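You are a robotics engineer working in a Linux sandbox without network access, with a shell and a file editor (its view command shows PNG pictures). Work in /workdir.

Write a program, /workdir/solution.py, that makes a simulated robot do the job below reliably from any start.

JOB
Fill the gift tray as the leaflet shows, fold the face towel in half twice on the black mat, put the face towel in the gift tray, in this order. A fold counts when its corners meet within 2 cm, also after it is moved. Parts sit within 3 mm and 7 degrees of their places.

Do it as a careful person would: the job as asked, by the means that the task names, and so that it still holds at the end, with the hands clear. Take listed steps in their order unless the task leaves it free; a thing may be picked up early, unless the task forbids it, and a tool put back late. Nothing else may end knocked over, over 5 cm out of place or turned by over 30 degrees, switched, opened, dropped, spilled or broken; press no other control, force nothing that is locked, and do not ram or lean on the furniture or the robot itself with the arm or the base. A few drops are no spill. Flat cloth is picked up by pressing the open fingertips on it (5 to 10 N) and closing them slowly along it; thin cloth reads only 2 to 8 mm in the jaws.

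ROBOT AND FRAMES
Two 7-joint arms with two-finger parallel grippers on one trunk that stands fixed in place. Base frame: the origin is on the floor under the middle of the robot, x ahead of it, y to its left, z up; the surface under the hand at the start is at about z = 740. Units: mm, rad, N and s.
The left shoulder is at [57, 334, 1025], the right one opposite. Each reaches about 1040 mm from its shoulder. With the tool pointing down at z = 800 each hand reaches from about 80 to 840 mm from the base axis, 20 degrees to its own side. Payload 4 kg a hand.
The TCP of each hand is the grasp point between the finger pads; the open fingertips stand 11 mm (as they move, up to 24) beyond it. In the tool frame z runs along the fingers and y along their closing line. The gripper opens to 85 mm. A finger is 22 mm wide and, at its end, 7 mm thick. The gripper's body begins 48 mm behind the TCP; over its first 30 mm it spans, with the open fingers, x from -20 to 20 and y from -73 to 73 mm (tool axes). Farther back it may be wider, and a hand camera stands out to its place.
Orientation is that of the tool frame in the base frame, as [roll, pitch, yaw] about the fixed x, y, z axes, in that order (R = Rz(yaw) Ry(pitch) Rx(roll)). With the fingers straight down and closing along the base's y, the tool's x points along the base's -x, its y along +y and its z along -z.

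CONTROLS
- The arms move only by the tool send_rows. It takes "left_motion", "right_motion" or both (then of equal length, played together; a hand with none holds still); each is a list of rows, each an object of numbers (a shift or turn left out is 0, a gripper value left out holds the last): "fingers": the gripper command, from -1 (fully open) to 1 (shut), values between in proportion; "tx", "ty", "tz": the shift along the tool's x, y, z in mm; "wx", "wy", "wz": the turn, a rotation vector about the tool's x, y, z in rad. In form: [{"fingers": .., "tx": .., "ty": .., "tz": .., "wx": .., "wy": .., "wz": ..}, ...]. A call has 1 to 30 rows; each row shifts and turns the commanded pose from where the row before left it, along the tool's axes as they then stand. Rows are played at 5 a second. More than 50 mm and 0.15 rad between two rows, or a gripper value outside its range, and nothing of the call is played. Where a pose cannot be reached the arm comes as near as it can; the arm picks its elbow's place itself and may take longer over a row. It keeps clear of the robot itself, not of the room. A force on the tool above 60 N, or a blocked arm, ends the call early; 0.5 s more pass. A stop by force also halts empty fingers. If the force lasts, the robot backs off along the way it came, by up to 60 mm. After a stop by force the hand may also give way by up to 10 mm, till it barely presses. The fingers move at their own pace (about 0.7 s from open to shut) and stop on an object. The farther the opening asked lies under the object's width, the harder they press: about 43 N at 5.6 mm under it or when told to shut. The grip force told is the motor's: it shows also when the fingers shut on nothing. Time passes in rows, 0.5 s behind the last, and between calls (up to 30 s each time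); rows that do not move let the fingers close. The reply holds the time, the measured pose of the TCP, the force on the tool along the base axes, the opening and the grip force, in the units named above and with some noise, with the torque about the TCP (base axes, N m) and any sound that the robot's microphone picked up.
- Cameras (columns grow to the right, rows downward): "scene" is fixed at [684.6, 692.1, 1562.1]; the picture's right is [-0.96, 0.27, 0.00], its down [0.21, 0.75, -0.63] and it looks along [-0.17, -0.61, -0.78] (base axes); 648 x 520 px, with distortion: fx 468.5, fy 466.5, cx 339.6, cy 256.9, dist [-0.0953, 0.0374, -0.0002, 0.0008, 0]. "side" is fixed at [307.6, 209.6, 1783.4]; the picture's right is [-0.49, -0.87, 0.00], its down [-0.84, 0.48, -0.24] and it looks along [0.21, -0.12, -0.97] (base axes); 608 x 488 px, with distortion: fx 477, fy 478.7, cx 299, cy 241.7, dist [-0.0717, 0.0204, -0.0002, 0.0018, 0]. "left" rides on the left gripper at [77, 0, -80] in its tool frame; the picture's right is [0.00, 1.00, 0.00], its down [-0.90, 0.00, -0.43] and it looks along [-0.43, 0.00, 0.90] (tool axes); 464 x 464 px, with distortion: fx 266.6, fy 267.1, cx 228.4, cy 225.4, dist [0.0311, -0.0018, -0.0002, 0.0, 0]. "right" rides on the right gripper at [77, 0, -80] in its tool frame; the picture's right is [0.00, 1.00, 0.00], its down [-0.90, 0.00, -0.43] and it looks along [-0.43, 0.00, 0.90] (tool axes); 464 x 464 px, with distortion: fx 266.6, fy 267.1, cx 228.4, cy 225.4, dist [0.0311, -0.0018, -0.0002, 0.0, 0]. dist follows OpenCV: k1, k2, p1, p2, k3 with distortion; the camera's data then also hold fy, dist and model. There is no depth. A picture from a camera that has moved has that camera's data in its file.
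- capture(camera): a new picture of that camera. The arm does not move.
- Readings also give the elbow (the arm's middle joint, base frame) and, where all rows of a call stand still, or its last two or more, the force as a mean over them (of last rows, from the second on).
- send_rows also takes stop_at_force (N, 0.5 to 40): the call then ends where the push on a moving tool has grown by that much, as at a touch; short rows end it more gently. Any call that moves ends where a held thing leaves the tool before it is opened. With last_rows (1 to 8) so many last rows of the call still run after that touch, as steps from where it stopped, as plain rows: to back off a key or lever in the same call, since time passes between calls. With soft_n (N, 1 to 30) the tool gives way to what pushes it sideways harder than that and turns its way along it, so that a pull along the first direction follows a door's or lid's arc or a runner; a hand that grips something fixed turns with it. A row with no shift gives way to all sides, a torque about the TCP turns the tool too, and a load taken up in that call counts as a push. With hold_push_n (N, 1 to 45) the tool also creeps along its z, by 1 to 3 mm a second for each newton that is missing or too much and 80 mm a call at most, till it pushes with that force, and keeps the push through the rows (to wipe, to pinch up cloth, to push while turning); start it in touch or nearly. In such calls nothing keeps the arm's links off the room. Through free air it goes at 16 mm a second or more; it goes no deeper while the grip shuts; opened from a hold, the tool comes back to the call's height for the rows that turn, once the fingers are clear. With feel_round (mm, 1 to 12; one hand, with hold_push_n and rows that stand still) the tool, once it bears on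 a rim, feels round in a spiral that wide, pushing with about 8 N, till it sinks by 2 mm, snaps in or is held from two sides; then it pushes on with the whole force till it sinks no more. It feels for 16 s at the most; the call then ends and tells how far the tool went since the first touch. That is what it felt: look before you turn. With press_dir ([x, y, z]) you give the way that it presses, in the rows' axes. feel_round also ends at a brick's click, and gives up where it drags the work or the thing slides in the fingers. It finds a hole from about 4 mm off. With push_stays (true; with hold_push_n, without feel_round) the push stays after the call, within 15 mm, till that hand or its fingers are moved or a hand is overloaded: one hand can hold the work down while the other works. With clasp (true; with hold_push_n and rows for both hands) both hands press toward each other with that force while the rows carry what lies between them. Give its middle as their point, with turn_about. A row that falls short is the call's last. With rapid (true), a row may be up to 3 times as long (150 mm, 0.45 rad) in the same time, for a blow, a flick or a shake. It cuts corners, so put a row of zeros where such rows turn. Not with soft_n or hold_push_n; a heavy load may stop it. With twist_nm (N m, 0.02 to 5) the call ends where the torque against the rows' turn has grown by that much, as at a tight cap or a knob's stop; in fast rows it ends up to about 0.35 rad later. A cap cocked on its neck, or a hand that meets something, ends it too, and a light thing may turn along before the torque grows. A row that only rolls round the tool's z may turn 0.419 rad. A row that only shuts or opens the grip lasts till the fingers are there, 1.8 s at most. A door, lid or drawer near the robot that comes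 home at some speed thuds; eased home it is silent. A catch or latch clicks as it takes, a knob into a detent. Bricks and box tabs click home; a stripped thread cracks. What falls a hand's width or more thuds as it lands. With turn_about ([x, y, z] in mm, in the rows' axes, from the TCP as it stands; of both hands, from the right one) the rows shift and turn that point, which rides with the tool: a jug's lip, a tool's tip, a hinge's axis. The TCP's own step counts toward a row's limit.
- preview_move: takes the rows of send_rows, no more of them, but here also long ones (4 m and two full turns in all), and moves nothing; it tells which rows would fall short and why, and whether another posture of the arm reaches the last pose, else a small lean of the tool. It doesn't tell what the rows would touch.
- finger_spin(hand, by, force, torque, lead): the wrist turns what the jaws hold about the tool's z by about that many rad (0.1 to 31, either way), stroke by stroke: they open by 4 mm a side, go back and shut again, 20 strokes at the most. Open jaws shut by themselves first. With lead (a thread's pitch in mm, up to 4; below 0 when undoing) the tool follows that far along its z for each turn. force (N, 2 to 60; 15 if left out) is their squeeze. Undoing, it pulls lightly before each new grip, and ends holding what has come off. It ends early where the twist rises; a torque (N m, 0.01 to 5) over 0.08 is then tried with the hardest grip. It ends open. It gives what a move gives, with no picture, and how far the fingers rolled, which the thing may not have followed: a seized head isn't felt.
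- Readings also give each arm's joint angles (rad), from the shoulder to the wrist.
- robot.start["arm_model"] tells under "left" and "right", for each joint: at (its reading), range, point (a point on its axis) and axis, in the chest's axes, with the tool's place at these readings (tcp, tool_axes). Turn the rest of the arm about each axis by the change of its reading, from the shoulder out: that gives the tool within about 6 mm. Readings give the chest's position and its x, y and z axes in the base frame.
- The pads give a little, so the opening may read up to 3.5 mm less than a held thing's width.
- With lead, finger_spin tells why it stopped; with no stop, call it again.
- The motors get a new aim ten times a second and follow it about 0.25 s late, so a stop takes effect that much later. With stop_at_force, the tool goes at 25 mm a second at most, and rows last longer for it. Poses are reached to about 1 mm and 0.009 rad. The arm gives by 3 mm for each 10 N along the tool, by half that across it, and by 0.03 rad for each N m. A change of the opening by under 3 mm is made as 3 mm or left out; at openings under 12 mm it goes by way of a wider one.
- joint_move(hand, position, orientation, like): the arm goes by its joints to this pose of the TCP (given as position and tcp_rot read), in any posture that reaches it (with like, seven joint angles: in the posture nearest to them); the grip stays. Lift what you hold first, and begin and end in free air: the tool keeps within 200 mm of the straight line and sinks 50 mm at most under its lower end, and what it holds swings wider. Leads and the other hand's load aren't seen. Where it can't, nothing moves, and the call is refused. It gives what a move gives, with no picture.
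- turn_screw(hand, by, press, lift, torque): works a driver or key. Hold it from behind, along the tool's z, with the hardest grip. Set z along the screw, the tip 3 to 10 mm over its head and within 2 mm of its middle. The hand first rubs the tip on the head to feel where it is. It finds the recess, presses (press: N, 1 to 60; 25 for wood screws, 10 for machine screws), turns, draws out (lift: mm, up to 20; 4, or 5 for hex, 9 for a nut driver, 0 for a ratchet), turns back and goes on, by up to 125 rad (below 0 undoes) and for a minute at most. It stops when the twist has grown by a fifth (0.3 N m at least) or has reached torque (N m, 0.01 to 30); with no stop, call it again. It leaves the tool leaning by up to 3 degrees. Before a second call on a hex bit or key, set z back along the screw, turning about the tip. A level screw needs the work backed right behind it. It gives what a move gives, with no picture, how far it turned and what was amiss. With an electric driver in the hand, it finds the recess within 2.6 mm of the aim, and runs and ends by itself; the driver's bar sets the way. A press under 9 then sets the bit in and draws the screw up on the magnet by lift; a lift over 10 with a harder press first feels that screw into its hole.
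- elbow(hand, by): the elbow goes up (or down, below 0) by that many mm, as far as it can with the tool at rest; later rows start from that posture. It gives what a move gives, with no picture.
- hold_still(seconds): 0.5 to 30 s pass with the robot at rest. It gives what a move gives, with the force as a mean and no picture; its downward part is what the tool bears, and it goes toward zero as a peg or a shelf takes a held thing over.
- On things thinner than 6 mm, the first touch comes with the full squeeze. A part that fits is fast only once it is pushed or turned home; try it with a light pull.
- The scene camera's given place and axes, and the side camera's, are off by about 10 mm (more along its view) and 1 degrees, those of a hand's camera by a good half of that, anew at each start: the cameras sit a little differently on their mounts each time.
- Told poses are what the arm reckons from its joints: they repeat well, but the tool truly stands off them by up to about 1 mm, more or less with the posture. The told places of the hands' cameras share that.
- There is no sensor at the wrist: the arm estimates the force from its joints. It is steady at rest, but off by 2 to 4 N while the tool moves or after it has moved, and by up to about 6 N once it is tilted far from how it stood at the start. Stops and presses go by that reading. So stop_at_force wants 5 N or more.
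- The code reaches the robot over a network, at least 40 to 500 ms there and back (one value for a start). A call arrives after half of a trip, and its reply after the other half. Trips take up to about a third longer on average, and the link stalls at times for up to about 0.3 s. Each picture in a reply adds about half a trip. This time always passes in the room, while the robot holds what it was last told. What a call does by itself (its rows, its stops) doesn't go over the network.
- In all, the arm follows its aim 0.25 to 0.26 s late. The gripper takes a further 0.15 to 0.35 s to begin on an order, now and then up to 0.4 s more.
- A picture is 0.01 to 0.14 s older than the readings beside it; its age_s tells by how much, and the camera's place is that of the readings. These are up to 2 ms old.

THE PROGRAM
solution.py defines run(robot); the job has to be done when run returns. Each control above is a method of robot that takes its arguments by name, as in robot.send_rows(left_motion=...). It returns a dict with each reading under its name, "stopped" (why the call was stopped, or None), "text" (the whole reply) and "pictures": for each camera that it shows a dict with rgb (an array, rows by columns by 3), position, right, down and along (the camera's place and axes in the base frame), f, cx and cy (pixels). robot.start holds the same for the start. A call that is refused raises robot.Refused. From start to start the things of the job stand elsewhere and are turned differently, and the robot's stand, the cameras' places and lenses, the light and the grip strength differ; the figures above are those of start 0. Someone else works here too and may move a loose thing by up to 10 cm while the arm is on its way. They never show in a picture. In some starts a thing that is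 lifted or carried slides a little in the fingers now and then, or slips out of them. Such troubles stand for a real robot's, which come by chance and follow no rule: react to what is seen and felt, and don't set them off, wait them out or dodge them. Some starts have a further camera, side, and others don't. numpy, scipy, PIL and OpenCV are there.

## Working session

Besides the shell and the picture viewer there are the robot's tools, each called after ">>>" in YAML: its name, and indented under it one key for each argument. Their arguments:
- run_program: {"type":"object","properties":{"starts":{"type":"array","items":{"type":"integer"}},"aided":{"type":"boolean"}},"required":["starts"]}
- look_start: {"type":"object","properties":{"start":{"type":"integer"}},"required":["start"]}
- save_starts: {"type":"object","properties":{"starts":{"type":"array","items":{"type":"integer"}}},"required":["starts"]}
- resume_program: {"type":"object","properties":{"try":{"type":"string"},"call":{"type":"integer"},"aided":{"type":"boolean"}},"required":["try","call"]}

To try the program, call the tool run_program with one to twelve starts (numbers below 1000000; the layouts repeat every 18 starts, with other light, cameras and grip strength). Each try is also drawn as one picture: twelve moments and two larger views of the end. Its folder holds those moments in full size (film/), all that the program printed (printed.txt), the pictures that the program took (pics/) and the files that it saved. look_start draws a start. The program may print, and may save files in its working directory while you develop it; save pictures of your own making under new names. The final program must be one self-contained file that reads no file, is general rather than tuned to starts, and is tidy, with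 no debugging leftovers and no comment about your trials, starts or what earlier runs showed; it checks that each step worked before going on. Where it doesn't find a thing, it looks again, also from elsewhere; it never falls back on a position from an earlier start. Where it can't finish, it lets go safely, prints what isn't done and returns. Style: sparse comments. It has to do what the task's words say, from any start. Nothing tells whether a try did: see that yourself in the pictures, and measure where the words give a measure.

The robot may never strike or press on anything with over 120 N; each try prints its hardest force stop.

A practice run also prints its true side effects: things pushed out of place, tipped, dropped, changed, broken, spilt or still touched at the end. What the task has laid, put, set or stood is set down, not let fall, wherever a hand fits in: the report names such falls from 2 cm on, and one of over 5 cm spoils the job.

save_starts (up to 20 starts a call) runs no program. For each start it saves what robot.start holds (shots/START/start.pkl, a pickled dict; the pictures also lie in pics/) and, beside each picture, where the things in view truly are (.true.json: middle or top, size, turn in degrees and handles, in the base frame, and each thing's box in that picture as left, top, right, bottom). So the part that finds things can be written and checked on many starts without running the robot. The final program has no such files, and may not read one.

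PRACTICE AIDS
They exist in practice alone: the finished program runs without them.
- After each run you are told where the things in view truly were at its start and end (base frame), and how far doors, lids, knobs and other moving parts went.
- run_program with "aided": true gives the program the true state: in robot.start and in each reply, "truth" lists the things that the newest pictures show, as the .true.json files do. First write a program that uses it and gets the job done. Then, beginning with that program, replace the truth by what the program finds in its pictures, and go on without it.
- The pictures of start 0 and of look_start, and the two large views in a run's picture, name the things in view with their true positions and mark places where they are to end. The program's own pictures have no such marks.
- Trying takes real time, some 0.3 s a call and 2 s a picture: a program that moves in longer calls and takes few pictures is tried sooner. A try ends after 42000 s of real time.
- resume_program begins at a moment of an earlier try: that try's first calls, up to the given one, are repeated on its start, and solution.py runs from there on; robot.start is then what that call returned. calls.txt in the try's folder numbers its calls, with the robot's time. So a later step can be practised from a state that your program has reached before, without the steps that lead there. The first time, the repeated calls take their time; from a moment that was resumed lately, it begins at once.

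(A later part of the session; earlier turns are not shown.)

```bash
cd /workdir && cat src/c_things.py src/e_room.py
```

```text
# ---------------------------------------------------------------- things

@dataclass(frozen=True)
class Part:
    """A gift. Its frame has the origin in the middle of its foot and z along its height."""
    name: str
    profile: tuple      # (height, radius) from foot to top
    tint: tuple         # hue from, hue to, least saturation
    coloured: tuple     # heights between which it has that tint
    faint: float        # how much of the tint shows below them
    hold_from: float    # height of the fingertips on it
    pocket_y: float
    pocket: tuple       # diameter, or length and width
    box: tuple = None   # length and width, if it is not round

    @property
    def height(self):
        return self.profile[-1][0]

    @property
    def radius(self):
        return max(r for _, r in self.profile)

    def gap(self, q, points):
        """Distance of points from its surface."""
        local = to_local(q, points)
        if self.box:
            side = box_gap(np.zeros(6), self.box, local[..., :2])
        else:
            side = norm(local[..., :2]) - self.radius
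        ends = np.abs(local[..., 2] - self.height / 2) - self.height / 2
        return np.hypot(np.maximum(side, 0), np.maximum(ends, 0)) + np.minimum(np.maximum(side, ends), 0)

    def section(self, z):
        if self.box:
            return rectangle(self.box, step=7, inset=2)
        return circle(2 * np.interp(z, *np.transpose(self.profile)), count=20)

    def hull(self, q):
        return to_base(q, np.vstack([flat(self.section(z)[0], z) for z, _ in self.profile]))

    def middle(self, q):
        return to_base(q, (0, 0, self.height / 2))

    def resting(self, q, xy, floor):
        """q moved so that the part's middle is over xy and it touches the floor."""
        return q + np.r_[xy - self.middle(q)[:2], floor - self.hull(q)[:, 2].min(), 0, 0, 0]

    def stances(self, tilts):
        """Poses at the origin for each way in which it can be turned with one of these tilts."""
        for tilt in tilts:
            if self.box:
                period = {0: PI, PI / 2: PI / 2}.get(tilt, 2 * PI)
                yaws = np.arange(0, period, PI / 8) if tilt <= PI / 2 else []
            else:
                yaws = np.arange(0, 2 * PI, PI / 8) if 0 < tilt < PI else [0.0]
            for yaw in yaws:
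                yield pose((0, 0), 0, yaw, tilt * across(heading(yaw)))

    def skin(self):
        """Points of its surface, their normals, and how much of its tint they have."""
        points, normals = [], []
        for z in np.arange(3, self.height, 5.5):
            xy, normal = self.section(z)
            points.append(flat(xy, z))
            normals.append(flat(normal))
        for (z, up), share in product(((0, -1), (self.height, 1)), (0.25, 0.5, 0.7, 0.88)):
            xy = self.section(z)[0] * share
            points.append(flat(xy, z))
            normals.append(flat(xy * 0, up))
        points = np.vstack(points)
        tinted = np.where(points[:, 2] < self.coloured[0], self.faint, points[:, 2] <= self.coloured[1])
        return points, np.vstack(normals), tinted

    def silhouette(self, view, q):
        """Points, tangents and outward directions of its contour in a view."""
        eye = to_local(q, view.eye)
        up = np.array([0.0, 0.0, 1.0])
        pieces, rings = [], []
        for z, radius in self.profile:
            xy, normal = rectangle(self.box, step=4, inset=0.5) if self.box else circle(2 * radius, count=36)
            rings.append(flat(xy, z))
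            pieces.append((rings[-1], flat(across(normal)), flat(normal)))
        for (z0, r0), (z1, r1) in zip(self.profile, self.profile[1:]):
            share = np.linspace(0.1, 0.9, int((z1 - z0) / 3) + 1)[:, None]
            if self.box:
                feet = [np.multiply(self.box, signs) / 2 for signs in product((1, -1), repeat=2)]
            else:
                graze = np.arccos(min(r0 / max(norm(eye[:2]), 1e-3), 1))
                feet = [r0 * heading(angle_of(eye) + side * graze) for side in (1, -1)]
            for foot in feet:
                low, high = np.r_[foot, z0], np.r_[foot * r1 / r0, z1]
                line = low + share * (high - low)
                pieces.append((line, line * 0 + unit(high - low), line * 0 + flat(unit(foot))))
        points, tangents, outward = (np.vstack(column) for column in zip(*pieces))
        outward = outward + 0.3 * up * np.sign(points[:, 2:] - self.height / 2)
        outward = unit(np.cross(tangents, points - eye)) * np.sign(
            np.sum(np.cross(tangents, points - eye) * outward, 1))[:, None]
        filled = np.zeros(4 * np.array(view.val.shape), np.uint8)
        for pair in zip(rings, rings[1:]):
            corners = np.round(4 * view.project(to_base(q, np.vstack(pair)))).astype(np.int32)
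            cv2.fillConvexPoly(filled, cv2.convexHull(corners), 1)
        free = sample(filled, 4 * view.project(to_base(q, points + 0.7 * outward))) == 0
        return points[free], tangents[free], outward[free]


PARTS = (
    Part("face cream jar", ((0, 21), (32, 21), (33, 21.5), (43, 21.4)), (255, 320, 0.15), (32, 44), 0,
         25, 66.7, (42.8,)),
    Part("lip balm", ((0, 8.9), (66.3, 8.9)), (335, 373, 0.25), (48, 67), 0.3, 33, 22.4, (18.7,)),
    Part("wrapped soap", ((0, 25), (50, 25)), (85, 155, 0.12), (0, 50), 0, 27, -8.45, (51.1, 21.6), box=(50, 20)),
    Part("roll-on perfume", ((0, 11), (56, 11), (57, 10.6), (79.5, 10.6)), (214, 250, 0.22), (44, 56), 0.2,
         38, -39.8, (22.8,)),
    Part("serum bottle", ((0, 14), (49, 14), (57, 9), (70, 8.7), (71, 5.5), (86, 5)), (8, 44, 0.45), (42, 70), 0.1,
         28, -74.65, (28.8,)),
)


def match_scores(views, part, q, shifts):
    """How well the part's colour fits at q moved by each of the shifts; NaN where no view shows it."""
    points, normals, coloured = part.skin()
    turn = turn_of(q)
    total, weights = np.zeros(len(shifts)), np.zeros(len(shifts))
    for view in views:
        placed = to_base(q, points)
        facing = np.maximum(np.sum(normals @ turn.T * unit(view.eye - placed), 1) - 0.1, 0)
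        shown = facing > 0
        if not view.sees(placed[shown]).any():
            continue
        rim, _, outward = part.silhouette(view, q)
        around = to_base(q, rim + 4.5 * outward)[::2]
        uv = view.project(np.vstack([placed[shown], around]) + flat(shifts)[:, None])
        tint, clear = sample(view.tint(*part.tint), uv), sample(view.clear, uv)
        count, inner = shown.sum(), facing[shown] * coloured[shown]
        bare = facing[shown] * (coloured[shown] == 0)
        mean = [np.sum(tint[:, span] * clear[:, span] * w, 1) / (np.sum(clear[:, span] * w, 1) + least)
                for span, w, least in ((np.s_[:count], inner, 1), (np.s_[:count], bare, 10), (np.s_[count:], 1, 1))]
        weight = band(clear[:, :count].mean(1), 0.7, 9, 0.4) * inner.sum() ** 2 / norm(view.eye - q[:3])
        total += weight * (mean[0] - 0.4 * mean[1] - 1.2 * mean[2])
        weights += weight
    return np.where(weights > 0, total / np.maximum(weights, 1e-9), np.nan)


def best_shift(views, part, q, reach, step):
    steps = np.arange(-reach, reach + 0.1, step)
    shifts = np.array(list(product(steps, steps)))
    scores = np.nan_to_num(match_scores(views, part, q, shifts), nan=-1)
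    return scores.max(), q + np.r_[shifts[scores.argmax()], 0, 0, 0, 0]


def blob_places(views, part):
    """Rough places of the patches of a part's colour that are about its size."""
    places = []
    for view in views:
        mask = ((view.tint(*part.tint) > 0.4) & (view.clear > 0)).astype(np.uint8)
        _, _, stats, centres = cv2.connectedComponentsWithStats(
            cv2.morphologyEx(mask, cv2.MORPH_CLOSE, np.ones((3, 3))))
        for area, centre in zip(stats[1:, cv2.CC_STAT_AREA], centres[1:]):
            place = view.on_plane(centre, TABLE_Z + np.mean(part.coloured))[0]
            size = area * ((place - view.eye) @ view.axes[2] / view.lens[0, 0]) ** 2
            if area > 3 and 0.015 < size / (2 * part.radius * part.height) < 2.2:
                places.append((size, place[:2]))
    kept = []
    for _, xy in sorted(places, key=lambda item: -item[0]):
        if all(norm(xy - other) > 12 for other in kept):
            kept.append(xy)
    return kept


def is_upright(q):
    return norm(q[4:]) < 0.2


def fit_part(views, part, q, spread=None, rims_only=False):
    """The pose refined by the part's edges, and the share of them that is seen."""
    def outline(view, at):
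        points, tangents, outward = part.silhouette(view, at)
        used = (tangents[:, 2] == 0) & (points[:, 2] > 0) | (not rims_only)
        yield view.rgb, points[used], tangents[used], outward[used]

    if spread is None:
        spread = (5, 5, 0.01, 0.2, 1e-4, 1e-4) if is_upright(q) else (5, 5, 4, 0.15, 0.15, 0.15)
    return fit_outline(views, outline, q, np.multiply(spread, (1, 1, 1, 1 if part.box else 1e-4, 1, 1)), (4, 2.5, 2))


def find_mat(views):
    grid = Grid((150, -450), (950, 550), 5)
    val, seen = grid.plan(views, lambda view: view.val / np.percentile(view.val[view.clear > 0], 85), MAT_Z)
    sat, _ = grid.plan(views, lambda view: view.sat, MAT_Z)
    likeness = np.clip((0.6 - val) / 0.12, -1, 1) * seen * (sat < 0.25)
    score, xy, yaw = find_rectangle(grid, likeness.astype(np.float32), MAT_SIZE, np.arange(-0.3, 0.31, 0.05))
    return pose(xy, MAT_Z, yaw) if score > 0.4 else None


def mat_outline(view, q):
    points, normals = rectangle(MAT_SIZE, step=8)
    bare = np.max([sample(view.sat, view.project(to_base(q, flat(points + normals * out)))) for out in (-12, 12)], 0)
    points, normals = points[bare < 0.2], normals[bare < 0.2]
    yield view.val, flat(points), flat(across(normals)), flat(normals)


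def tray_top(mat, tray):
    """The height of the tray's top, which is a little more where it stands partly on the mat."""
    rim = to_base(tray, flat(rectangle(TRAY_SIZE, step=20)[0]))[:, :2]
    return TABLE_Z + TRAY_HEIGHT + 1.5 * (box_gap(mat, MAT_SIZE, rim) < 0).any()


def tray_outline(filled):
    """The tray's edges for fit_outline, without the pockets of the parts in `filled`."""
    def outline(view, q):
        eye = to_local(q, view.eye)[:2]
        shapes = []
        for size, centre, image in ((TRAY_SIZE, (0, 0), view.rgb), (BAY_SIZE, (BAY_X, 0), view.val)):
            points, normals = rectangle(size, centre, step=10)
            far = np.sum((points - eye) * normals, 1) > 10
            shapes.append((image, points[far], normals[far]))
        for part in PARTS:
            centre = (POCKET_X, part.pocket_y)
            if part not in filled:
                shapes.append((view.val, *(rectangle(part.pocket, centre, step=4) if part.box
                                           else circle(part.pocket[0], centre))))
        for image, points, normals in shapes:
            yield image, flat(points), flat(across(normals)), flat(normals)

    return outline


def find_tray(views, filled):
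    grid = Grid((150, -750), (950, 300), 4)
    top = TABLE_Z + TRAY_HEIGHT
    wood, seen = grid.plan(views, lambda view: view.tint(20, 50, 0.2, 0.2) * band(view.sat, -9, 0.62, 0.1), top - 8)
    score, xy, yaw = find_rectangle(grid, ((2 * wood - 1) * seen).astype(np.float32), TRAY_SIZE,
                                    np.arange(0, PI, 0.05))
    if score < 0.5:
        return None
    fits = [fit_outline(views, tray_outline(filled), pose(xy, top + 1, yaw + flip),
                        (10, 10, 3, 0.05, 0.003, 0.003), (8, 5, 3, 2)) for flip in (0, PI)]
    return max(fits, key=lambda fit: fit[1])[0]


# ---------------------------------------------------------------- the table

HIGH_Z = 1060.0     # clear of everything on the table
OVER_Z = 915.0      # clear of everything in the work area
# The work area, from the middle of the mat. The leaflet leans back behind it.
AREA_FRONT, AREA_BACK, AREA_LEFT, AREA_RIGHT = -230.0, 205.0, 375.0, -520.0
LEAFLET_LEFT = 220.0
TOWEL_TINT = (39, 68, 0.22, 0.25)


class Table:
    """What is known of the things on the table, and the looking that keeps it up to date."""

    def __init__(self, hands):
        self.hands = hands
        self.mat = self.tray = None
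        self.places = {}
        self.filled = []
        self.cloth = np.zeros((0, 2))

    # -- room

    def pocket(self, part):
        """The pose of a part in its pocket."""
        return np.r_[to_base(self.tray, (POCKET_X, part.pocket_y, -POCKET_DEPTH)), self.tray[3:]]

    def floor_at(self, xy):
        local = to_local(self.tray, flat(xy, self.tray[2]))[..., :2]
        in_bay = box_gap(pose((BAY_X, 0), 0), BAY_SIZE, local) < 0
        return np.where(box_gap(self.tray, TRAY_SIZE, xy) < 0, self.tray[2] - BAY_DEPTH * in_bay,
                        np.where(box_gap(self.mat, MAT_SIZE, xy) < 0, MAT_Z, TABLE_Z))[()]

    def border_gap(self, points, thing=None):
        """Distance of points from what stands round the work area, which widens to take in a thing."""
        x, y, z = np.moveaxis(points - np.r_[self.mat[:2], TABLE_Z], -1, 0)
        back, left, beside = AREA_BACK, AREA_LEFT, LEAFLET_LEFT
        if thing is not None:
            tx, ty = thing[:2] - self.mat[:2]
            left = max(left, ty + 45)
            if tx > back + 50 and ty > 100:
                beside = min(beside, ty - 30)
            elif ty < beside:
                back = max(back, tx + 25)
        leaflet = np.maximum.reduce([0.9 * (back + 0.48 * z - x), y - beside, z - 275])
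        return np.minimum.reduce([leaflet, np.maximum(left - y, z - 160), np.maximum(y - AREA_RIGHT, z - 90)])

    def tray_gap(self, points):
        local = to_local(self.tray, points)
        return np.maximum.reduce([box_gap(np.zeros(6), TRAY_SIZE, local[:, :2]), local[:, 2],
                                  -box_gap(pose((BAY_X, 0), 0), BAY_SIZE, local[:, :2])])

    def gap(self, points, part=None):
        """Distance of points from everything but the table and that part."""
        gaps = [self.border_gap(points, self.places.get(part)), self.tray_gap(points)]
        gaps += [other.gap(q, points) for other, q in self.places.items() if other is not part]
        if len(self.cloth):
            beside = norm(points[:, None, :2] - self.cloth).min(1)
            gaps.append(np.maximum(beside + 4, points[:, 2] - TABLE_Z - 45))
        return np.min(gaps, 0)

    # -- looking

    def outlook(self, side, xy, z=HIGH_Z, yaw=0.0, back=0.0):
        """A pose to look from, lifted until the hand is clear of what stands round the work area."""
        yaw = nearest_yaw(side, xy, yaw)
        place = np.asarray(xy) - back * heading(yaw)
        q = pose(place, z, nearest_yaw(side, place, yaw))
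        while q[2] < HIGH_Z and self.border_gap(to_base(leaned(side, q), gripper_points(OPEN))).min() < 12:
            q = raised(q, 20)
        return q

    def look_from(self, goals, height=OVER_Z):
        self.hands.travel(goals, height, dict.fromkeys((side for side in goals if not self.hands.holds(side)), OPEN), 80)
        return {side: self.hands.look(side) for side in goals}

    def make_room(self, side, *places):
        """Take the other hand away from where this one is to work."""
        other = OTHER[side]
        least = max(SIGN[other] * place[1] for place in places) + 330
        if SIGN[other] * self.hands.pose(other)[1] < least - 20:
            xy = (min(self.mat[0] - 70, 450), SIGN[other] * max(least, 200))
            self.hands.travel({other: self.outlook(other, xy)}, OVER_Z)

    def survey(self):
        """Find the mat and the tray, and by their edges how the cameras sit on the hands."""
        views = {side: [] for side in SIDES}
        for x, y in ((430, 215), (520, 170), (330, 280), (500, 330)):
            goals = {side: self.outlook(side, (x, y * SIGN[side]), 1130) for side in SIDES}
            for side, view in self.look_from(goals, HIGH_Z).items():
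                views[side].append(view)
            self.mat = find_mat(views["left"] + views["right"])
            self.tray = find_tray(views["right"][-1:], self.filled)
            if self.mat is not None and self.tray is not None and self.calibrate():
                return
        raise Trouble("the mat or the tray is not to be seen")

    def calibrate(self):
        views = {side: [] for side in SIDES}
        pockets = to_base(self.tray, (POCKET_X - 40, 0, 0))[:2]
        turns = azimuth("right", pockets) - np.array([0.1, 1.6, 3.1, 4.6])
        for offset, left_yaw, right_yaw, z in zip(((-60, 230), (60, 200), (0, 200), (150, 230)),
                                                  (0, PI / 2, PI, 0.6), turns, (990, 930, 990, 930)):
            goals = {"left": self.outlook("left", self.mat[:2] + offset, HIGH_Z, left_yaw),
                     "right": self.outlook("right", pockets, z, right_yaw)}
            for side, view in self.look_from(goals).items():
                views[side].append(view)
        mount_spread = (6, 6, 6, 0.012, 0.012, 0.012)
        self.mat, mat_share = fit_outline(views["left"], mat_outline, self.mat, (10, 10, 0.1, 0.05, 1e-4, 1e-4),
                                          (10, 6, 4, 2, 2), mount_spread)
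        self.tray, share = fit_outline(views["right"], tray_outline(self.filled),
                                       at_height(self.tray, tray_top(self.mat, self.tray)),
                                       (10, 10, 0.05, 0.05, 0.01, 0.01), (12, 8, 5, 3, 2, 2), mount_spread)
        log("calibrated", self.mat, self.tray, mat_share, share, *self.hands.mount.values())  #D
        if mat_share < 0.6 or share < 0.75:
            self.hands.mount["left"][:] = self.hands.mount["right"][:] = 0
            return False
        self.spot_parts(views["left"])
        return True

    def follow_tray(self, view, hidden=()):
        """Bring the tray's pose up to date from a view. False if it does not show the tray."""
        def fit(start, spread, reaches):
            parts = [part.hull(carried(self.pocket(part), self.tray, start)) for part in self.filled]
            return fit_outline([view.without([*parts, *hidden])], tray_outline(self.filled), start, spread, reaches)

        tray, share = fit(self.tray, (3, 3, 0.02, 0.02, 2e-4, 2e-4), (5, 3, 2))
        if share < 0.62 and (found := find_tray([view], self.filled)) is not None:
            tray, share = fit(at_height(found, tray_top(self.mat, found)), (3, 3, 0.02, 0.02, 0.005, 0.005), (4, 2, 2))
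        log("tray", tray, share, tray_error(tray))  #D
        if share < 0.62:
            return False
        self.tray = tray
        self.places.update({part: self.pocket(part) for part in self.filled})
        return True

    def find_tray_again(self):
        for shift in ((0, 0), (-60, 80), (60, -80)):
            goal = self.outlook("right", self.tray[:2] + shift, 1100, back=40)
            self.make_room("right", goal)
            if self.follow_tray(self.look_from({"right": goal})["right"]):
                return
        raise Trouble("the tray is not to be seen")

    def refresh(self):
        """Look over the whole work area again."""
        goals = {"left": self.outlook("left", self.mat[:2] + (-70, 190), 1080),
                 "right": self.outlook("right", (self.tray[0] - 50, min(self.tray[1], self.mat[1] - 230)))}
        views = list(self.look_from(goals).values())
        if not self.follow_tray(views[1]):
            self.find_tray_again()
        grid = Grid(self.mat[:2] - 330, self.mat[:2] + 330, 6)
        yellow, _ = grid.plan(views, lambda view: view.tint(*TOWEL_TINT), TABLE_Z + 10)
        mask = cv2.morphologyEx((yellow > 0.4).astype(np.uint8), cv2.MORPH_OPEN, np.ones((3, 3)))
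        mask[box_gap(self.tray, TRAY_SIZE, grid.xy) < 15] = 0
        self.cloth = grid.xy[::2, ::2][mask[::2, ::2] > 0]
        return views

    # -- parts

    def last_seen(self, part):
        return part.middle(self.places[part])[:2] if part in self.places else None

    def sightings(self, views, part, tilts, known):
        """(score, pose) of what looks like the part, the likeliest first."""
        seeds = [xy for xy in blob_places(views, part) if AREA_FRONT - 10 < xy[0] - self.mat[0] < 430
                 and AREA_RIGHT + 30 < xy[1] - self.mat[1] < 470]
        if known is not None:
            seeds = [known] + sorted(seeds, key=lambda xy: norm(xy - known))
        found = []
        for xy in seeds[:7]:
            score, q = max((best_shift(views, part, part.resting(stance, xy, self.floor_at(xy)), 15, 3)
                            for stance in part.stances(tilts)), key=lambda item: item[0])
            if score > 0.1:
                score = (score + fit_part(views, part, q)[1]) / 2
                found.append((score - (0 if known is None else min(norm(part.middle(q)[:2] - known), 300) / 1500), q))
        return sorted(found, key=lambda item: -item[0])

    def spot_parts(self, views):
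        """Note where the loose parts stand."""
        for part in PARTS:
            if part not in self.filled and is_upright(self.places.get(part, np.zeros(6))):
                for score, q in self.sightings(views, part, [0], self.last_seen(part))[:1]:
                    log("spot", part.name, score, q, error(part, q))  #D
                    if score > 0.35:
                        self.places[part] = q

    def views_round(self, side, xy, yaws, z=OVER_Z):
        goals = [self.outlook(side, xy, z, yaw, back=55) for yaw in yaws]
        self.make_room(side, *goals)
        return [self.look_from({side: goal})[side] for goal in goals]

    def stance_in(self, views, part, xy):
        """(score, pose) of a part near xy that may stand, lie or lean, also on top of something."""
        floor = self.floor_at(xy)
        tries = [best_shift(views, part, part.resting(stance, xy, floor + lift), 24, 4)
                 for stance in part.stances((0, 0.6, 1.1, PI / 2, 2.0, PI)) for lift in (0, 14, 30)]
        tries.sort(key=lambda item: -item[0])
        kept = []
        for _, q in tries:
            if len(kept) < 7 and all(norm(turn_of(q)[:, 2] - turn_of(other)[:, 2]) > 0.6 or
                                     (part.box and abs(wrap(q[3] - other[3], PI)) > 0.5) for other in kept):
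                kept.append(q)
        fits = []
        for q in kept:
            along = [q + np.r_[turn_of(q)[:, 2] * shift, 0, 0, 0] for shift in ([0] if is_upright(q) else range(-21, 22, 7))]
            q = max(along, key=lambda q: fit_part(views, part, q, (3, 3, 3, 0.15, 0.15, 0.15))[1])
            for _ in range(2):
                q, share = fit_part(views, part, q, (5, 5, 5, 0.2, 0.2, 0.2))
            fits.append(((best_shift(views, part, q, 0, 1)[0] + 2 * share) / 3, q))
        log("   stances", *[f"{s:.2f}/{np.rad2deg(norm(q[4:])):.0f}@{np.rad2deg(angle_of(-q[4:])):.0f}" for s, q in fits])  #D
        return max(fits, key=lambda item: item[0])

    def sits(self, part, views):
        """Whether the views show the part down in its pocket."""
        q = self.pocket(part)
        sunk, proud = (fit_part(views, part, raised(q, lift), (1, 1, 1, 0.01, 0.01, 0.01), True)[1]
                       for lift in (0, POCKET_DEPTH))
        log("   sits", sunk, proud, error(part, q))  #D
        return sunk > max(proud, 0.35)

    def examine(self, part, xy):
        """Look at a place from three sides. True if the part is there; its pose is then noted."""
        side = min(SIDES, key=lambda side: abs(norm(xy - shoulder(side)[:2]) - 500))
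        at_pocket = norm(xy - self.pocket(part)[:2]) < 20
        side = "right" if at_pocket else side
        views = self.views_round(side, xy, azimuth(side, xy) + SIGN[side] * np.array([0.3, 2.1, 4.0]))
        if at_pocket and self.sits(part, views):
            self.places[part] = self.pocket(part)
            return True
        near = [part.middle(q)[:2] for _, q in self.sightings(views, part, (0, PI / 2, PI), xy)]
        score, q = self.stance_in(views, part, next((seen for seen in near if norm(seen - xy) < 90), xy))
        log("examine", part.name, xy, score, q, error(part, q))  #D
        if score > 0.45:
            xy = part.middle(q)[:2]
            standing = is_upright(q) and abs(q[2] - self.floor_at(xy)) < 5
            self.places[part] = pose(xy, self.floor_at(xy), q[3]) if standing else q
        return score > 0.45

    def search(self, part):
        """Find a part that may have been moved or have fallen over, looking from more and more places."""
        views, tried = self.refresh(), [self.pocket(other)[:2] for other in self.filled]
        known = self.last_seen(part)
        for look in range(10):
            if look:
                offset = np.array([(80, -60)[look % 2], (320, 220, 170)[look % 3]])
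                goals = {side: self.outlook(side, self.mat[:2] + offset * (1, SIGN[side]), 1020 if look < 3 else 940,
                                            SIGN[side] * (look * 1.75 % 5.5)) for side in SIDES}
                views = views[-2:] + list(self.look_from(goals).values())
            for score, q in self.sightings(views, part, (0, PI / 2, PI), known)[:3]:
                xy = part.middle(q)[:2]
                log("  sighting", score, xy, error(part, q))  #D
                if score > (0.15 if look > 1 else 0.3) and all(norm(xy - other) > 18 for other in tried):
                    tried.append(xy)
                    if self.examine(part, xy):
                        return
        raise Trouble("it is not to be seen")
```

```bash
cd /workdir && cat src/f_fill.py; cat dev/debug.py dev/x_t1.py dev/x_state.py dev/state.py
```

```text
# ---------------------------------------------------------------- filling the tray

CARRY_Z = 845.0     # of a carried part's lowest point


@dataclass(frozen=True)
class Grip:
    side: str
    hand: np.ndarray
    width: float
    swing: float = 0.0      # the turn about the closing line that stands the part up


def hand_at(place, yaw, lean, sway=0.0):
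    """A hand that leans about its closing line and sways across it."""
    return np.r_[place, yaw, lean * heading(yaw) + sway * across(heading(yaw))]


def turned(hand, by, swing=0.0):
    ahead = heading(hand[3])
    return hand_at(hand[:3], hand[3] + by, hand[4:] @ ahead + swing, hand[4:] @ across(ahead))


def cheapest(options):
    return min(options, key=lambda option: option[0], default=(np.inf, None))


class Filler:
    def __init__(self, table):
        self.table, self.hands = table, table.hands
        self.held = self.spot = None

    def fill(self):
        for part in PARTS:
            unsure = False
            for _ in range(16):
                if part in self.table.filled:
                    break
                try:
                    self.advance(part, unsure)
                    unsure = not is_upright(self.table.places[part])
                except Trouble as trouble:
                    print(f"{part.name}: {trouble}")
                    unsure = True
                    self.withdraw(part)
            if part not in self.table.filled:
                raise Trouble(f"the {part.name} is not in its pocket")

    def withdraw(self, part):
        """Bring the hands up after a step has failed, setting down what they still hold."""
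        for side in SIDES:
            hands, here = self.hands, self.hands.pose(side)
            if hands.holds(side):
                self.set_aside(side, part)
            elif here[2] < OVER_Z:
                hands.move({side: at_height(here, OVER_Z)}, step=25)

    def advance(self, part, unsure):
        """Take a part one step nearer to its pocket."""
        table = self.table
        if not unsure:
            table.spot_parts(table.refresh())
        if unsure or part not in table.places:
            table.search(part)
            if self.is_seated(part, table.places[part]):
                table.filled.append(part)
                return
        if self.grip_for_pocket(part) is None:
            self.relay(part)
        if (grip := self.grip_for_pocket(part)) is not None:
            self.insert(part, grip)

    def is_seated(self, part, q):
        miss = q[:3] - self.table.pocket(part)[:3]
        return is_upright(q) and norm(miss[:2]) < 4 and abs(miss[2]) < 6

    # -- choosing a grip

    def cost(self, side, hand, width, part):
        """How awkward a hand's pose is; infinite where it cannot be taken up."""
        if not NEAREST < stretch(side, hand) < REACH:
            return np.inf
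        local = gripper_points(width + 20)
        points = to_base(hand, local)
        gap = min(self.table.gap(points, part).min(), (points[local[:, 2] > 40, 2] - TABLE_Z).min() - 8)
        roll = SIGN[side] * (hand[3] - azimuth(side, hand))
        return np.inf if gap < 1 else 120 / min(gap, 25) + 25 * norm(hand[4:]) ** 2 + 0.6 * abs(roll - 1.2)

    def standing_grips(self, side, part, leans, tips):
        """(cost, grip) for the ways to take a standing part with the fingertips that high up it."""
        q = self.table.places[part]
        ways = [(q[3] + PI / 2, PI, part.box[0]), (q[3], PI, part.box[1])] if part.box else [(0, PI / 12, 2 * part.radius)]
        for (yaw, period, width), lean in product(ways, leans):
            for turn in wrist_yaws(side, q, yaw, period):
                hand = hand_at(to_base(q, (0, 0, tips + tip_length(width))), turn, lean)
                yield self.cost(side, hand, width, part) + 15 * abs(lean), Grip(side, hand, width)

    def fallen_grips(self, side, part):
        """(cost, grip) for the ways to take a fallen part and stand it up, or else only to move it."""
        q = self.table.places[part]
        turn, middle, hull = turn_of(q), part.middle(q), part.hull(q)
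        for top in [turn[:, 2], -turn[:, 2], turn[:, 0], -turn[:, 0]] if part.box else [turn[:, 2]]:
            tilt = np.arccos(np.clip(top[2], -1, 1))
            if part.box and tilt > 1.8:
                continue
            swing = tilt - PI / 2 * (tilt > 2.3)
            point = middle - top * (part.height / 2 - min(0.4 * part.height, 28)) * (tilt < 2.3)
            floor = max(self.table.floor_at(point[:2]), hull[:, 2].min())
            ways = [(swing, swing / 2 + more, 0.0) for more in np.arange(-0.25, 0.26, 0.125)]
            ways += product([0.0], np.arange(-0.75, 0.76, 0.25), [0.0] if part.box else np.arange(-0.5, 0.51, 0.25))
            for yaw, (swing, slant, sway) in product(wrist_yaws(side, middle, angle_of(top), PI / (6 if tilt > 2.9 else 1)), ways):
                sense = np.sign(np.cos(yaw - angle_of(top)) + 1e-6)
                hand = hand_at(point, yaw, -sense * slant, sway)
                width = np.ptp(hull @ turn_of(hand)[:, 1])
                low = to_base(hand, gripper_points(width + 20 * abs(sway)))[:, 2].min()
                hand[:3] = to_base(hand, (0, 0, max(tip_length(width) - 8, (floor + 2 - low) / turn_of(hand)[2, 2])))
                grip = Grip(side, hand, width, sense * swing)
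                if (cost := self.cost(side, hand, width, part)) < np.inf:
                    yield cost + self.placing(part, grip)[0] + 90 * (swing == 0), grip

    def grip_for_pocket(self, part):
        """The right hand's grip, if it can take the part straight from above."""
        q = self.table.places[part]
        if not is_upright(q) or abs(q[2] - TABLE_Z) > 8 or stretch("right", pose(q, OVER_Z)) > REACH - 30:
            return None
        cost, grip = cheapest(option for option in self.standing_grips("right", part, [0.0], part.hold_from)
                              if not part.box or option[1].width == part.box[0])
        return grip if cost < 20 else None

    def free_spot(self, part):
        """Where to stand a part so that both hands can get at it."""
        table = self.table
        spots = Grid(table.mat[:2] + (-165, -300), table.mat[:2] + (130, 260), 12).xy.reshape(-1, 2)
        spots = spots[(np.abs(box_gap(table.mat, MAT_SIZE, spots)) > part.radius + 8)
                      & (box_gap(table.tray, TRAY_SIZE, spots) > 0)]
        room = table.gap(flat(spots, TABLE_Z), part)
        far = np.max([norm(spots - shoulder(side)[:2]) for side in SIDES], 0)
        edge = np.maximum(table.mat[0] - 100 - spots[:, 0], 0)
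        return spots[np.argmax(np.minimum(room, 85) - 0.03 * far - np.maximum(far - 640, 0) - 0.1 * edge)]

    def placing(self, part, grip):
        """(cost, hand's pose) to set a part down at the free spot."""
        spot, options = self.spot, []
        for yaw in wrist_yaws(grip.side, spot, grip.hand[3], PI / 8):
            hand = turned(grip.hand, yaw - grip.hand[3], grip.swing)
            q = carried(self.table.places[part], grip.hand, hand)
            hand[:3] += (part.resting(q, spot, self.table.floor_at(spot)) - q)[:3]
            options.append((self.cost(grip.side, hand, grip.width, part) + abs(yaw - grip.hand[3]), hand))
        return cheapest(options)

    # -- moving a part

    def measure(self, part, grip):
        """Look at a part from the side and then along the grip, and return the grip as it then is."""
        table, side = self.table, grip.side
        before = table.places[part]
        aside = SIGN[side] * (1.4 if SIGN[side] * (grip.hand[3] - azimuth(side, grip.hand)) < 1.4 else -1.4)
        views = table.views_round(side, part.middle(before)[:2], grip.hand[3] + np.array([aside, 0]))
        spins = np.arange(-0.3, 0.31, 0.1) if part.box and is_upright(before) else [0]
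        score, q = max((best_shift(views, part, before + [0, 0, 0, spin, 0, 0], 21, 3) for spin in spins),
                       key=lambda item: item[0])
        if is_upright(q) and abs(q[2] - TABLE_Z) < 4:
            q[2] = table.floor_at(q[:2])
        q, share = max((fit_part(views, part, start) for start in (before, best_shift(views, part, q, 3, 1)[1])),
                       key=lambda item: item[1])
        last = min(best_shift(views[-1:], part, q, 3, 3)[0], best_shift(views, part, q, 3, 3)[0])
        log("measure", side, part.name, score, share, last, q, error(part, q))  #D
        if share < 0.3 or last < 0.12:
            raise Trouble("it is not where it was")
        table.places[part] = q
        shift = part.middle(q) - part.middle(before)
        spin = q[3] - before[3] if is_upright(q) else 0.0
        return replace(grip, hand=turned(grip.hand + np.r_[shift, 0, 0, 0], spin))

    def take(self, part, grip):
        """Close the fingers on a part. It is then noted where it is in the hand."""
        side, hands, q = grip.side, self.hands, self.table.places[part]
        fingers = to_base(grip.hand, gripper_points(grip.width + 20))[:, 2].min()
        over = raised(grip.hand, part.hull(q)[:, 2].max() + 10 - fingers)
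        hands.move({side: [at_height(grip.hand, max(OVER_Z, over[2])), over]}, {side: grip.width + 20})
        if hands.move({side: grip.hand}, step=5, stop_at_force=7):
            raise Trouble("something is in the fingers' way")
        hands.settle(side, grip.hand)
        hands.grip({side: 0})
        log("   took", hands.width(side), hands.read(side, "grip_force"))  #D
        if abs(hands.width(side) - grip.width + 1) > (3.5 if is_upright(q) else 9):
            hands.grip({side: min(grip.width + 25, OPEN)})
            raise Trouble("the fingers did not close on it")
        self.held = carried(q, hands.pose(side), np.zeros(6))
        if not part.box or is_upright(q):
            self.held[1] -= part.middle(self.held)[1]

    def held_pose(self, side):
        return carried(self.held, np.zeros(6), self.hands.pose(side))

    def carry(self, side, part, goal):
        """Lift the held part, take it across and bring it down to the hand's goal."""
        hands = self.hands
        drop = max(-part.hull(carried(self.held, np.zeros(6), q * [0, 0, 0, 1, 1, 1]))[:, 2].min()
                   for q in (hands.pose(side), goal))
        try:
            hands.travel({side: goal}, CARRY_Z + drop)
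            test_drop(self, side, part)  #D
        except Slip:
            self.table.places[part] = pose(hands.pose(side), TABLE_Z)
            raise

    def set_down(self, side, part, goal):
        hands, width = self.hands, self.hands.width(side)
        self.carry(side, part, raised(goal, 22))
        hands.move({side: raised(goal, -12)}, step=3.5, stop_at_force=5)
        log("   down", hands.pose(side) - goal)  #D
        q = self.held_pose(side)
        hands.grip({side: width + 20}, 2)
        hands.move({side: at_height(hands.pose(side), OVER_Z)}, step=25)
        xy = part.middle(q)[:2]
        if part.box and abs(turn_of(q)[2, 1]) < 0.2:
            q = pose(xy, 0, angle_of(turn_of(q)[:, 1]) - PI / 2)
        self.table.places[part] = pose(xy, self.table.floor_at(xy), q[3]) if is_upright(q) else q

    def set_aside(self, side, part):
        self.table.places[part], self.spot = self.held_pose(side), self.free_spot(part)
        goal = self.placing(part, Grip(side, self.hands.pose(side), self.hands.width(side)))[1]
        try:
            self.table.make_room(side, goal)
            self.set_down(side, part, goal)
        except Slip as slip:
            print(f"{part.name}: {slip}")

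    def relay(self, part):
        """Stand a part where the right hand can take it from above."""
        self.spot = self.free_spot(part)
        if is_upright(self.table.places[part]):
            options = [option for side in SIDES for option in
                       self.standing_grips(side, part, np.arange(-0.6, 0.61, 0.1), max(20, part.height - 58))]
        else:
            options = [option for side in SIDES for option in self.fallen_grips(side, part)]
        cost, grip = cheapest(options)
        log("relay", part.name, cost, grip and (grip.side, grip.hand, grip.swing))  #D
        if cost == np.inf:
            raise Trouble("neither hand can get at it")
        self.table.make_room(grip.side, self.spot)
        grip = self.measure(part, grip)
        goal = self.placing(part, grip)[1]
        self.take(part, grip)
        self.set_down(grip.side, part, goal)

    def pocket_yaw(self, part):
        """The hand's yaw over a pocket: jaws across the row, and if it may be, the camera over the empty ones."""
        pocket = self.table.pocket(part)

        def cost(yaw):
            hand = pose(pocket, pocket[2] + part.hold_from + 22, yaw)
            gap = self.table.border_gap(to_base(hand, gripper_points(50))).min()
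            return max(25 - gap, 0) + 5 * (np.cos(yaw - pocket[3] - PI / 2) < 0)

        return min(wrist_yaws("right", pocket, pocket[3] + PI / 2, PI), key=cost)

    def over_pocket(self, part, height):
        """The right hand's pose that holds the part's foot that high over the floor of its pocket."""
        pocket = self.table.pocket(part)
        hand = np.r_[0, 0, 0, self.pocket_yaw(part), pocket[4:]]
        hand[:3] = to_base(pocket, (0, 0, height)) - to_base(hand, self.held[:3])
        return hand

    def aim(self, part):
        """Look at the held part and the tray. False if the tray is not where the hand is."""
        view, q = self.hands.look("right"), self.held_pose("right")
        log("   held", error(part, q))  #D
        hull = part.hull(q)
        before = self.table.pocket(part)
        seen = self.table.follow_tray(view, [np.vstack([hull, hull - (0, 0, 6)])])
        return seen and norm(self.table.pocket(part)[:2] - before[:2]) < 4

    def approach(self, part):
        """Bring the held part just over its pocket."""
        for _ in range(3):
            self.table.make_room("right", self.table.pocket(part))
            self.carry("right", part, self.over_pocket(part, CARRY_Z - self.table.pocket(part)[2]))
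            if self.aim(part):
                self.hands.move({"right": self.over_pocket(part, POCKET_DEPTH + 14)}, step=25)
                return self.hands.settle("right", self.over_pocket(part, POCKET_DEPTH + 10))
            self.table.find_tray_again()
        raise Trouble("the tray does not stay in its place")

    def sink(self, part):
        """Lower the held part until it bears on something, and return its height over the pocket's floor."""
        here, home = self.hands.pose("right"), self.over_pocket(part, 0)
        self.hands.move({"right": at_height(here, home[2] - 7)}, step=3, stop_at_force=6)
        log("   in", self.hands.pose("right") - home, self.hands.read("right", "ft_force"))  #D
        return self.hands.pose("right")[2] - home[2]

    def insert(self, part, grip):
        table, hands = self.table, self.hands
        self.take(part, self.measure(part, grip))
        for feel in (False, True):
            self.approach(part)
            height = self.sink(part)
            if feel and height > 14:
                hands.play({"right": [hands.pose("right")] * 5}, hold_push_n=8, feel_round=4)
                height = self.sink(part)
            if -5 < height <= 14:
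                break
        else:
            raise Trouble("it does not go into its pocket")
        hands.grip({"right": grip.width + 14}, 2)
        hands.move({"right": at_height(hands.pose("right"), OVER_Z)}, step=25)
        table.places[part] = table.pocket(part)
        view = hands.look("right")
        table.follow_tray(view, [part.hull(table.places[part])])
        if not table.sits(part, [view]):
            raise Trouble("it does not sit in its pocket")
        table.filled.append(part)

# ---- development logging
import time as _time, json as _json
np.set_printoptions(precision=2, suppress=True, linewidth=250)
_D = {"truth": {}, "t": 0, "n": 0, "f": None, "t0": _time.time()}


def log(*a):
    if _D["f"] is None:
        _D["f"] = open("log.txt", "w") if not _D.get("offline") else __import__("sys").stdout
    print(f"{_D['t']:6.1f}", *[round(float(x), 2) if isinstance(x, (float, np.floating)) else x for x in a], file=_D["f"], flush=True)


def _take_truth(reply):
    _D["t"] = reply.get("t", _D["t"])
    for t in reply.get("truth", []) or []:
        _D["truth"][t["name"] + ("_top" if "top" in t else "")] = t


def log_call(hands, paths, k, options):
    r = hands.readings
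    _D["n"] += 1
    _take_truth(r)
    with open("moves.txt", "a") as f:
        for s, p in paths.items():
            print(_D["n"], r["t"], s, hands.pose(s), "miss", hands.pose(s) - p[k], "w", r[s + "_grip_width"], r[s + "_grip_force"], "F", r[s + "_ft_force"], "j7", r[s + "_joint angles"][6], options, (r["stopped"] or "")[:90], file=f)
    if r["stopped"] and "as was asked" not in r["stopped"]:
        log("STOP", r["stopped"][:200])
    for l in r["text"].split("\n"):
        if any(w in l.lower() for w in ("sound", "thud", "fell short", "short", "click")):
            log("TEXT", l[:250])


def log_capture(hands, side, reply):
    _D["n"] += 1
    _take_truth(reply)
    with open("shots.jsonl", "a") as f:
        print(_json.dumps({"n": _D["n"], "t": _D["t"], "side": side, "mount": hands.mount[side].tolist(), "hand": hands.pose(side).tolist(), "width": hands.width(side), "truth": _D["truth"]}), file=f)


def error(part, q):
    t = _D["truth"].get(part.name)
    if t is None or q is None:
        return ""
    e = to_base(q, (0, 0, part.height / 2)) - t["centre"]
    return f"err {e.round(1)} tilt {t['tilt']}" + (f" dyaw {np.rad2deg(wrap(q[3] - np.deg2rad(t['yaw']) - PI / 2, PI)):.1f}" if part.box else "")


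_print = print
def print(*a, **k):
    if "file" not in k:
        log("PRINT", *a)
    _print(*a, **k)


def tray_error(q):
    T = _D["truth"]
    if "gift tray" not in T or q is None:
        return ""
    t = T["gift tray"]
    return f"err {(q[:3] - t['centre'] - [0, 0, 15]).round(1)} {np.rad2deg(wrap(q[3] - np.deg2rad(t['yaw']) - PI / 2, PI)):.1f}"


def in_hand(view, part, q, hand):
    f, share = fit_part([view], part, q, (0.5, 0.5, 4, 0.01, 0.01, 0.01))
    return to_local(hand, f[:3]) - to_local(hand, q[:3]), share, error(part, q)


def test_drop(filler, side, part):
    pass


def towel_truth(hands=None):
    if hands is not None:
        r = hands.robot.capture(camera="scene")
        _take_truth(r)
        with open("shots.jsonl", "a") as f:
            print(_json.dumps({"n": 0, "t": _D["t"], "side": "scene", "mount": [0] * 6, "hand": [0] * 6, "width": 85, "truth": _D["truth"]}), file=f)
    t = _D["truth"].get("face towel")
    if t is None:
        return ""
    c = np.array(t["own_corners"])
    return f"TRUE {c.astype(int).tolist()} open {t['lies_open']} top {t['top_z']} sides {norm(c - np.roll(c, -1, 0)).round().astype(int).tolist()}".replace(", ", ",")


def corner_truth(corner):
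    t = _D["truth"].get("face towel")
    if t is None:
        return ""
    c = np.array(t["own_corners"])
    i = norm(c[:, :2] - corner.place).argmin()
    return f"nearest {'ABCD'[i]} off {(corner.place - c[i, :2]).round()} z {c[i, 2]}"


Corner.__repr__ = lambda c: f"<{c.place[0]:.0f},{c.place[1]:.0f} @{np.rad2deg(angle_of(c.inward)):.0f} f{c.flaw:.1f}>"


def side_look(towel, side, xy, yaw, z=850, lean=0.6):
    """dev: an oblique picture of the cloth at xy"""
    q = hand_at(np.r_[np.asarray(xy) - 150 * heading(yaw), z], nearest_yaw(side, xy, yaw), lean)
    towel.hands.travel({side: q}, 900, {side: OPEN}, 80)
    towel.hands.look(side)
    towel.hands.move({side: at_height(q, 950) * [1, 1, 1, 1, 0, 0]}, slack=80)

def run(robot):
    hands, table = restored(robot)
    towel = Towel(table)
    towel.trail.update(right=PI)
    middle = np.array([table.mat[0], towel.right_edge() + TOWEL_LONG / 2])
    towel.lay_flat(towel.long_side(towel.overview(np.array([415., 200]), 1060)), middle)
    middle = middle - (25, 0)
    towel.first_fold(towel.overview(middle))
    o = towel.overview(middle)
    side_look(towel, "left", middle - (60, -60), 0.3)
    box = o.box()
    left, right = box[2:].mean(0), box[:2].mean(0)
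    inward = unit(right - left)
    q = towel.pinch_pose("left", left + 16 * inward, across(inward))
    hands.travel({"left": at_height(q, 880)}, 880)
    towel.pinch("left", left + 16 * inward, across(inward), 44, 36)
    end = pose(right - 30 * inward, PINCH_Z + 22, hands.pose("left")[3])
    path = towel.arc("left", end, 120)
    towel.move({"left": path[:3]}, 20)
    log("half", towel_truth(hands))
    towel.move({"left": path[3:]}, 20)
    log("folding", towel_truth(hands))
    towel.release("left")
    towel.overview(middle)
    side_look(towel, "left", middle - (60, 60), 0.3)


def restored(robot):
    hands = Hands(robot)
    _take_truth(robot.start)
    for side, mount in {'left': [-0.24618836169269875, -1.9480766117757904, -3.2738024183351166, 0.0030619393457077025, -0.0007658219909318109, -0.007976958207755945], 'right': [-0.4874641608381223, 0.06999592850799591, 9.848213186904768, -0.0038948874425438667, -0.0020993861459553337, -0.004345495057135174]}.items():
        hands.mount[side][:] = mount
    table = Table(hands)
    table.mat, table.tray, table.filled = np.array([424.66, -20.89, 742.0, -0.0, -0.0, -0.0]), np.array([439.79, -274.32, 771.49, 0.39, -0.0, 0.01]), list(PARTS)
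    table.places = {part: table.pocket(part) for part in PARTS}
    return hands, table
# state.py RUN [time]: writes dev/x_state.py, the table as that run knew it
import sys,json,re
d='/workdir/runs/'+sys.argv[1]; T=float(sys.argv[2]) if len(sys.argv)>2 else 1e9
mount={}
for l in open(d+'/shots.jsonl'):
    s=json.loads(l)
    if s['side']!='scene': mount[s['side']]=s['mount']
vec=lambda l:[float(x) for x in re.search(r'\[([^]]*)\]',l).group(1).split()]
L=[l for l in open(d+'/log.txt') if l.strip() and re.match(r' *\d+\.\d ',l) and float(l.split()[0])<=T]
mat=vec([l for l in L if ' calibrated ' in l][-1]); tray=vec([l for l in L if ' tray [' in l][-1])
open('/workdir/dev/x_state.py','w').write(f'''

def restored(robot):
    hands = Hands(robot)
    _take_truth(robot.start)
    for side, mount in {mount}.items():
        hands.mount[side][:] = mount
    table = Table(hands)
    table.mat, table.tray, table.filled = np.array({mat}), np.array({tray}), list(PARTS)
    table.places = {{part: table.pocket(part) for part in PARTS}}
    return hands, table
''')
```

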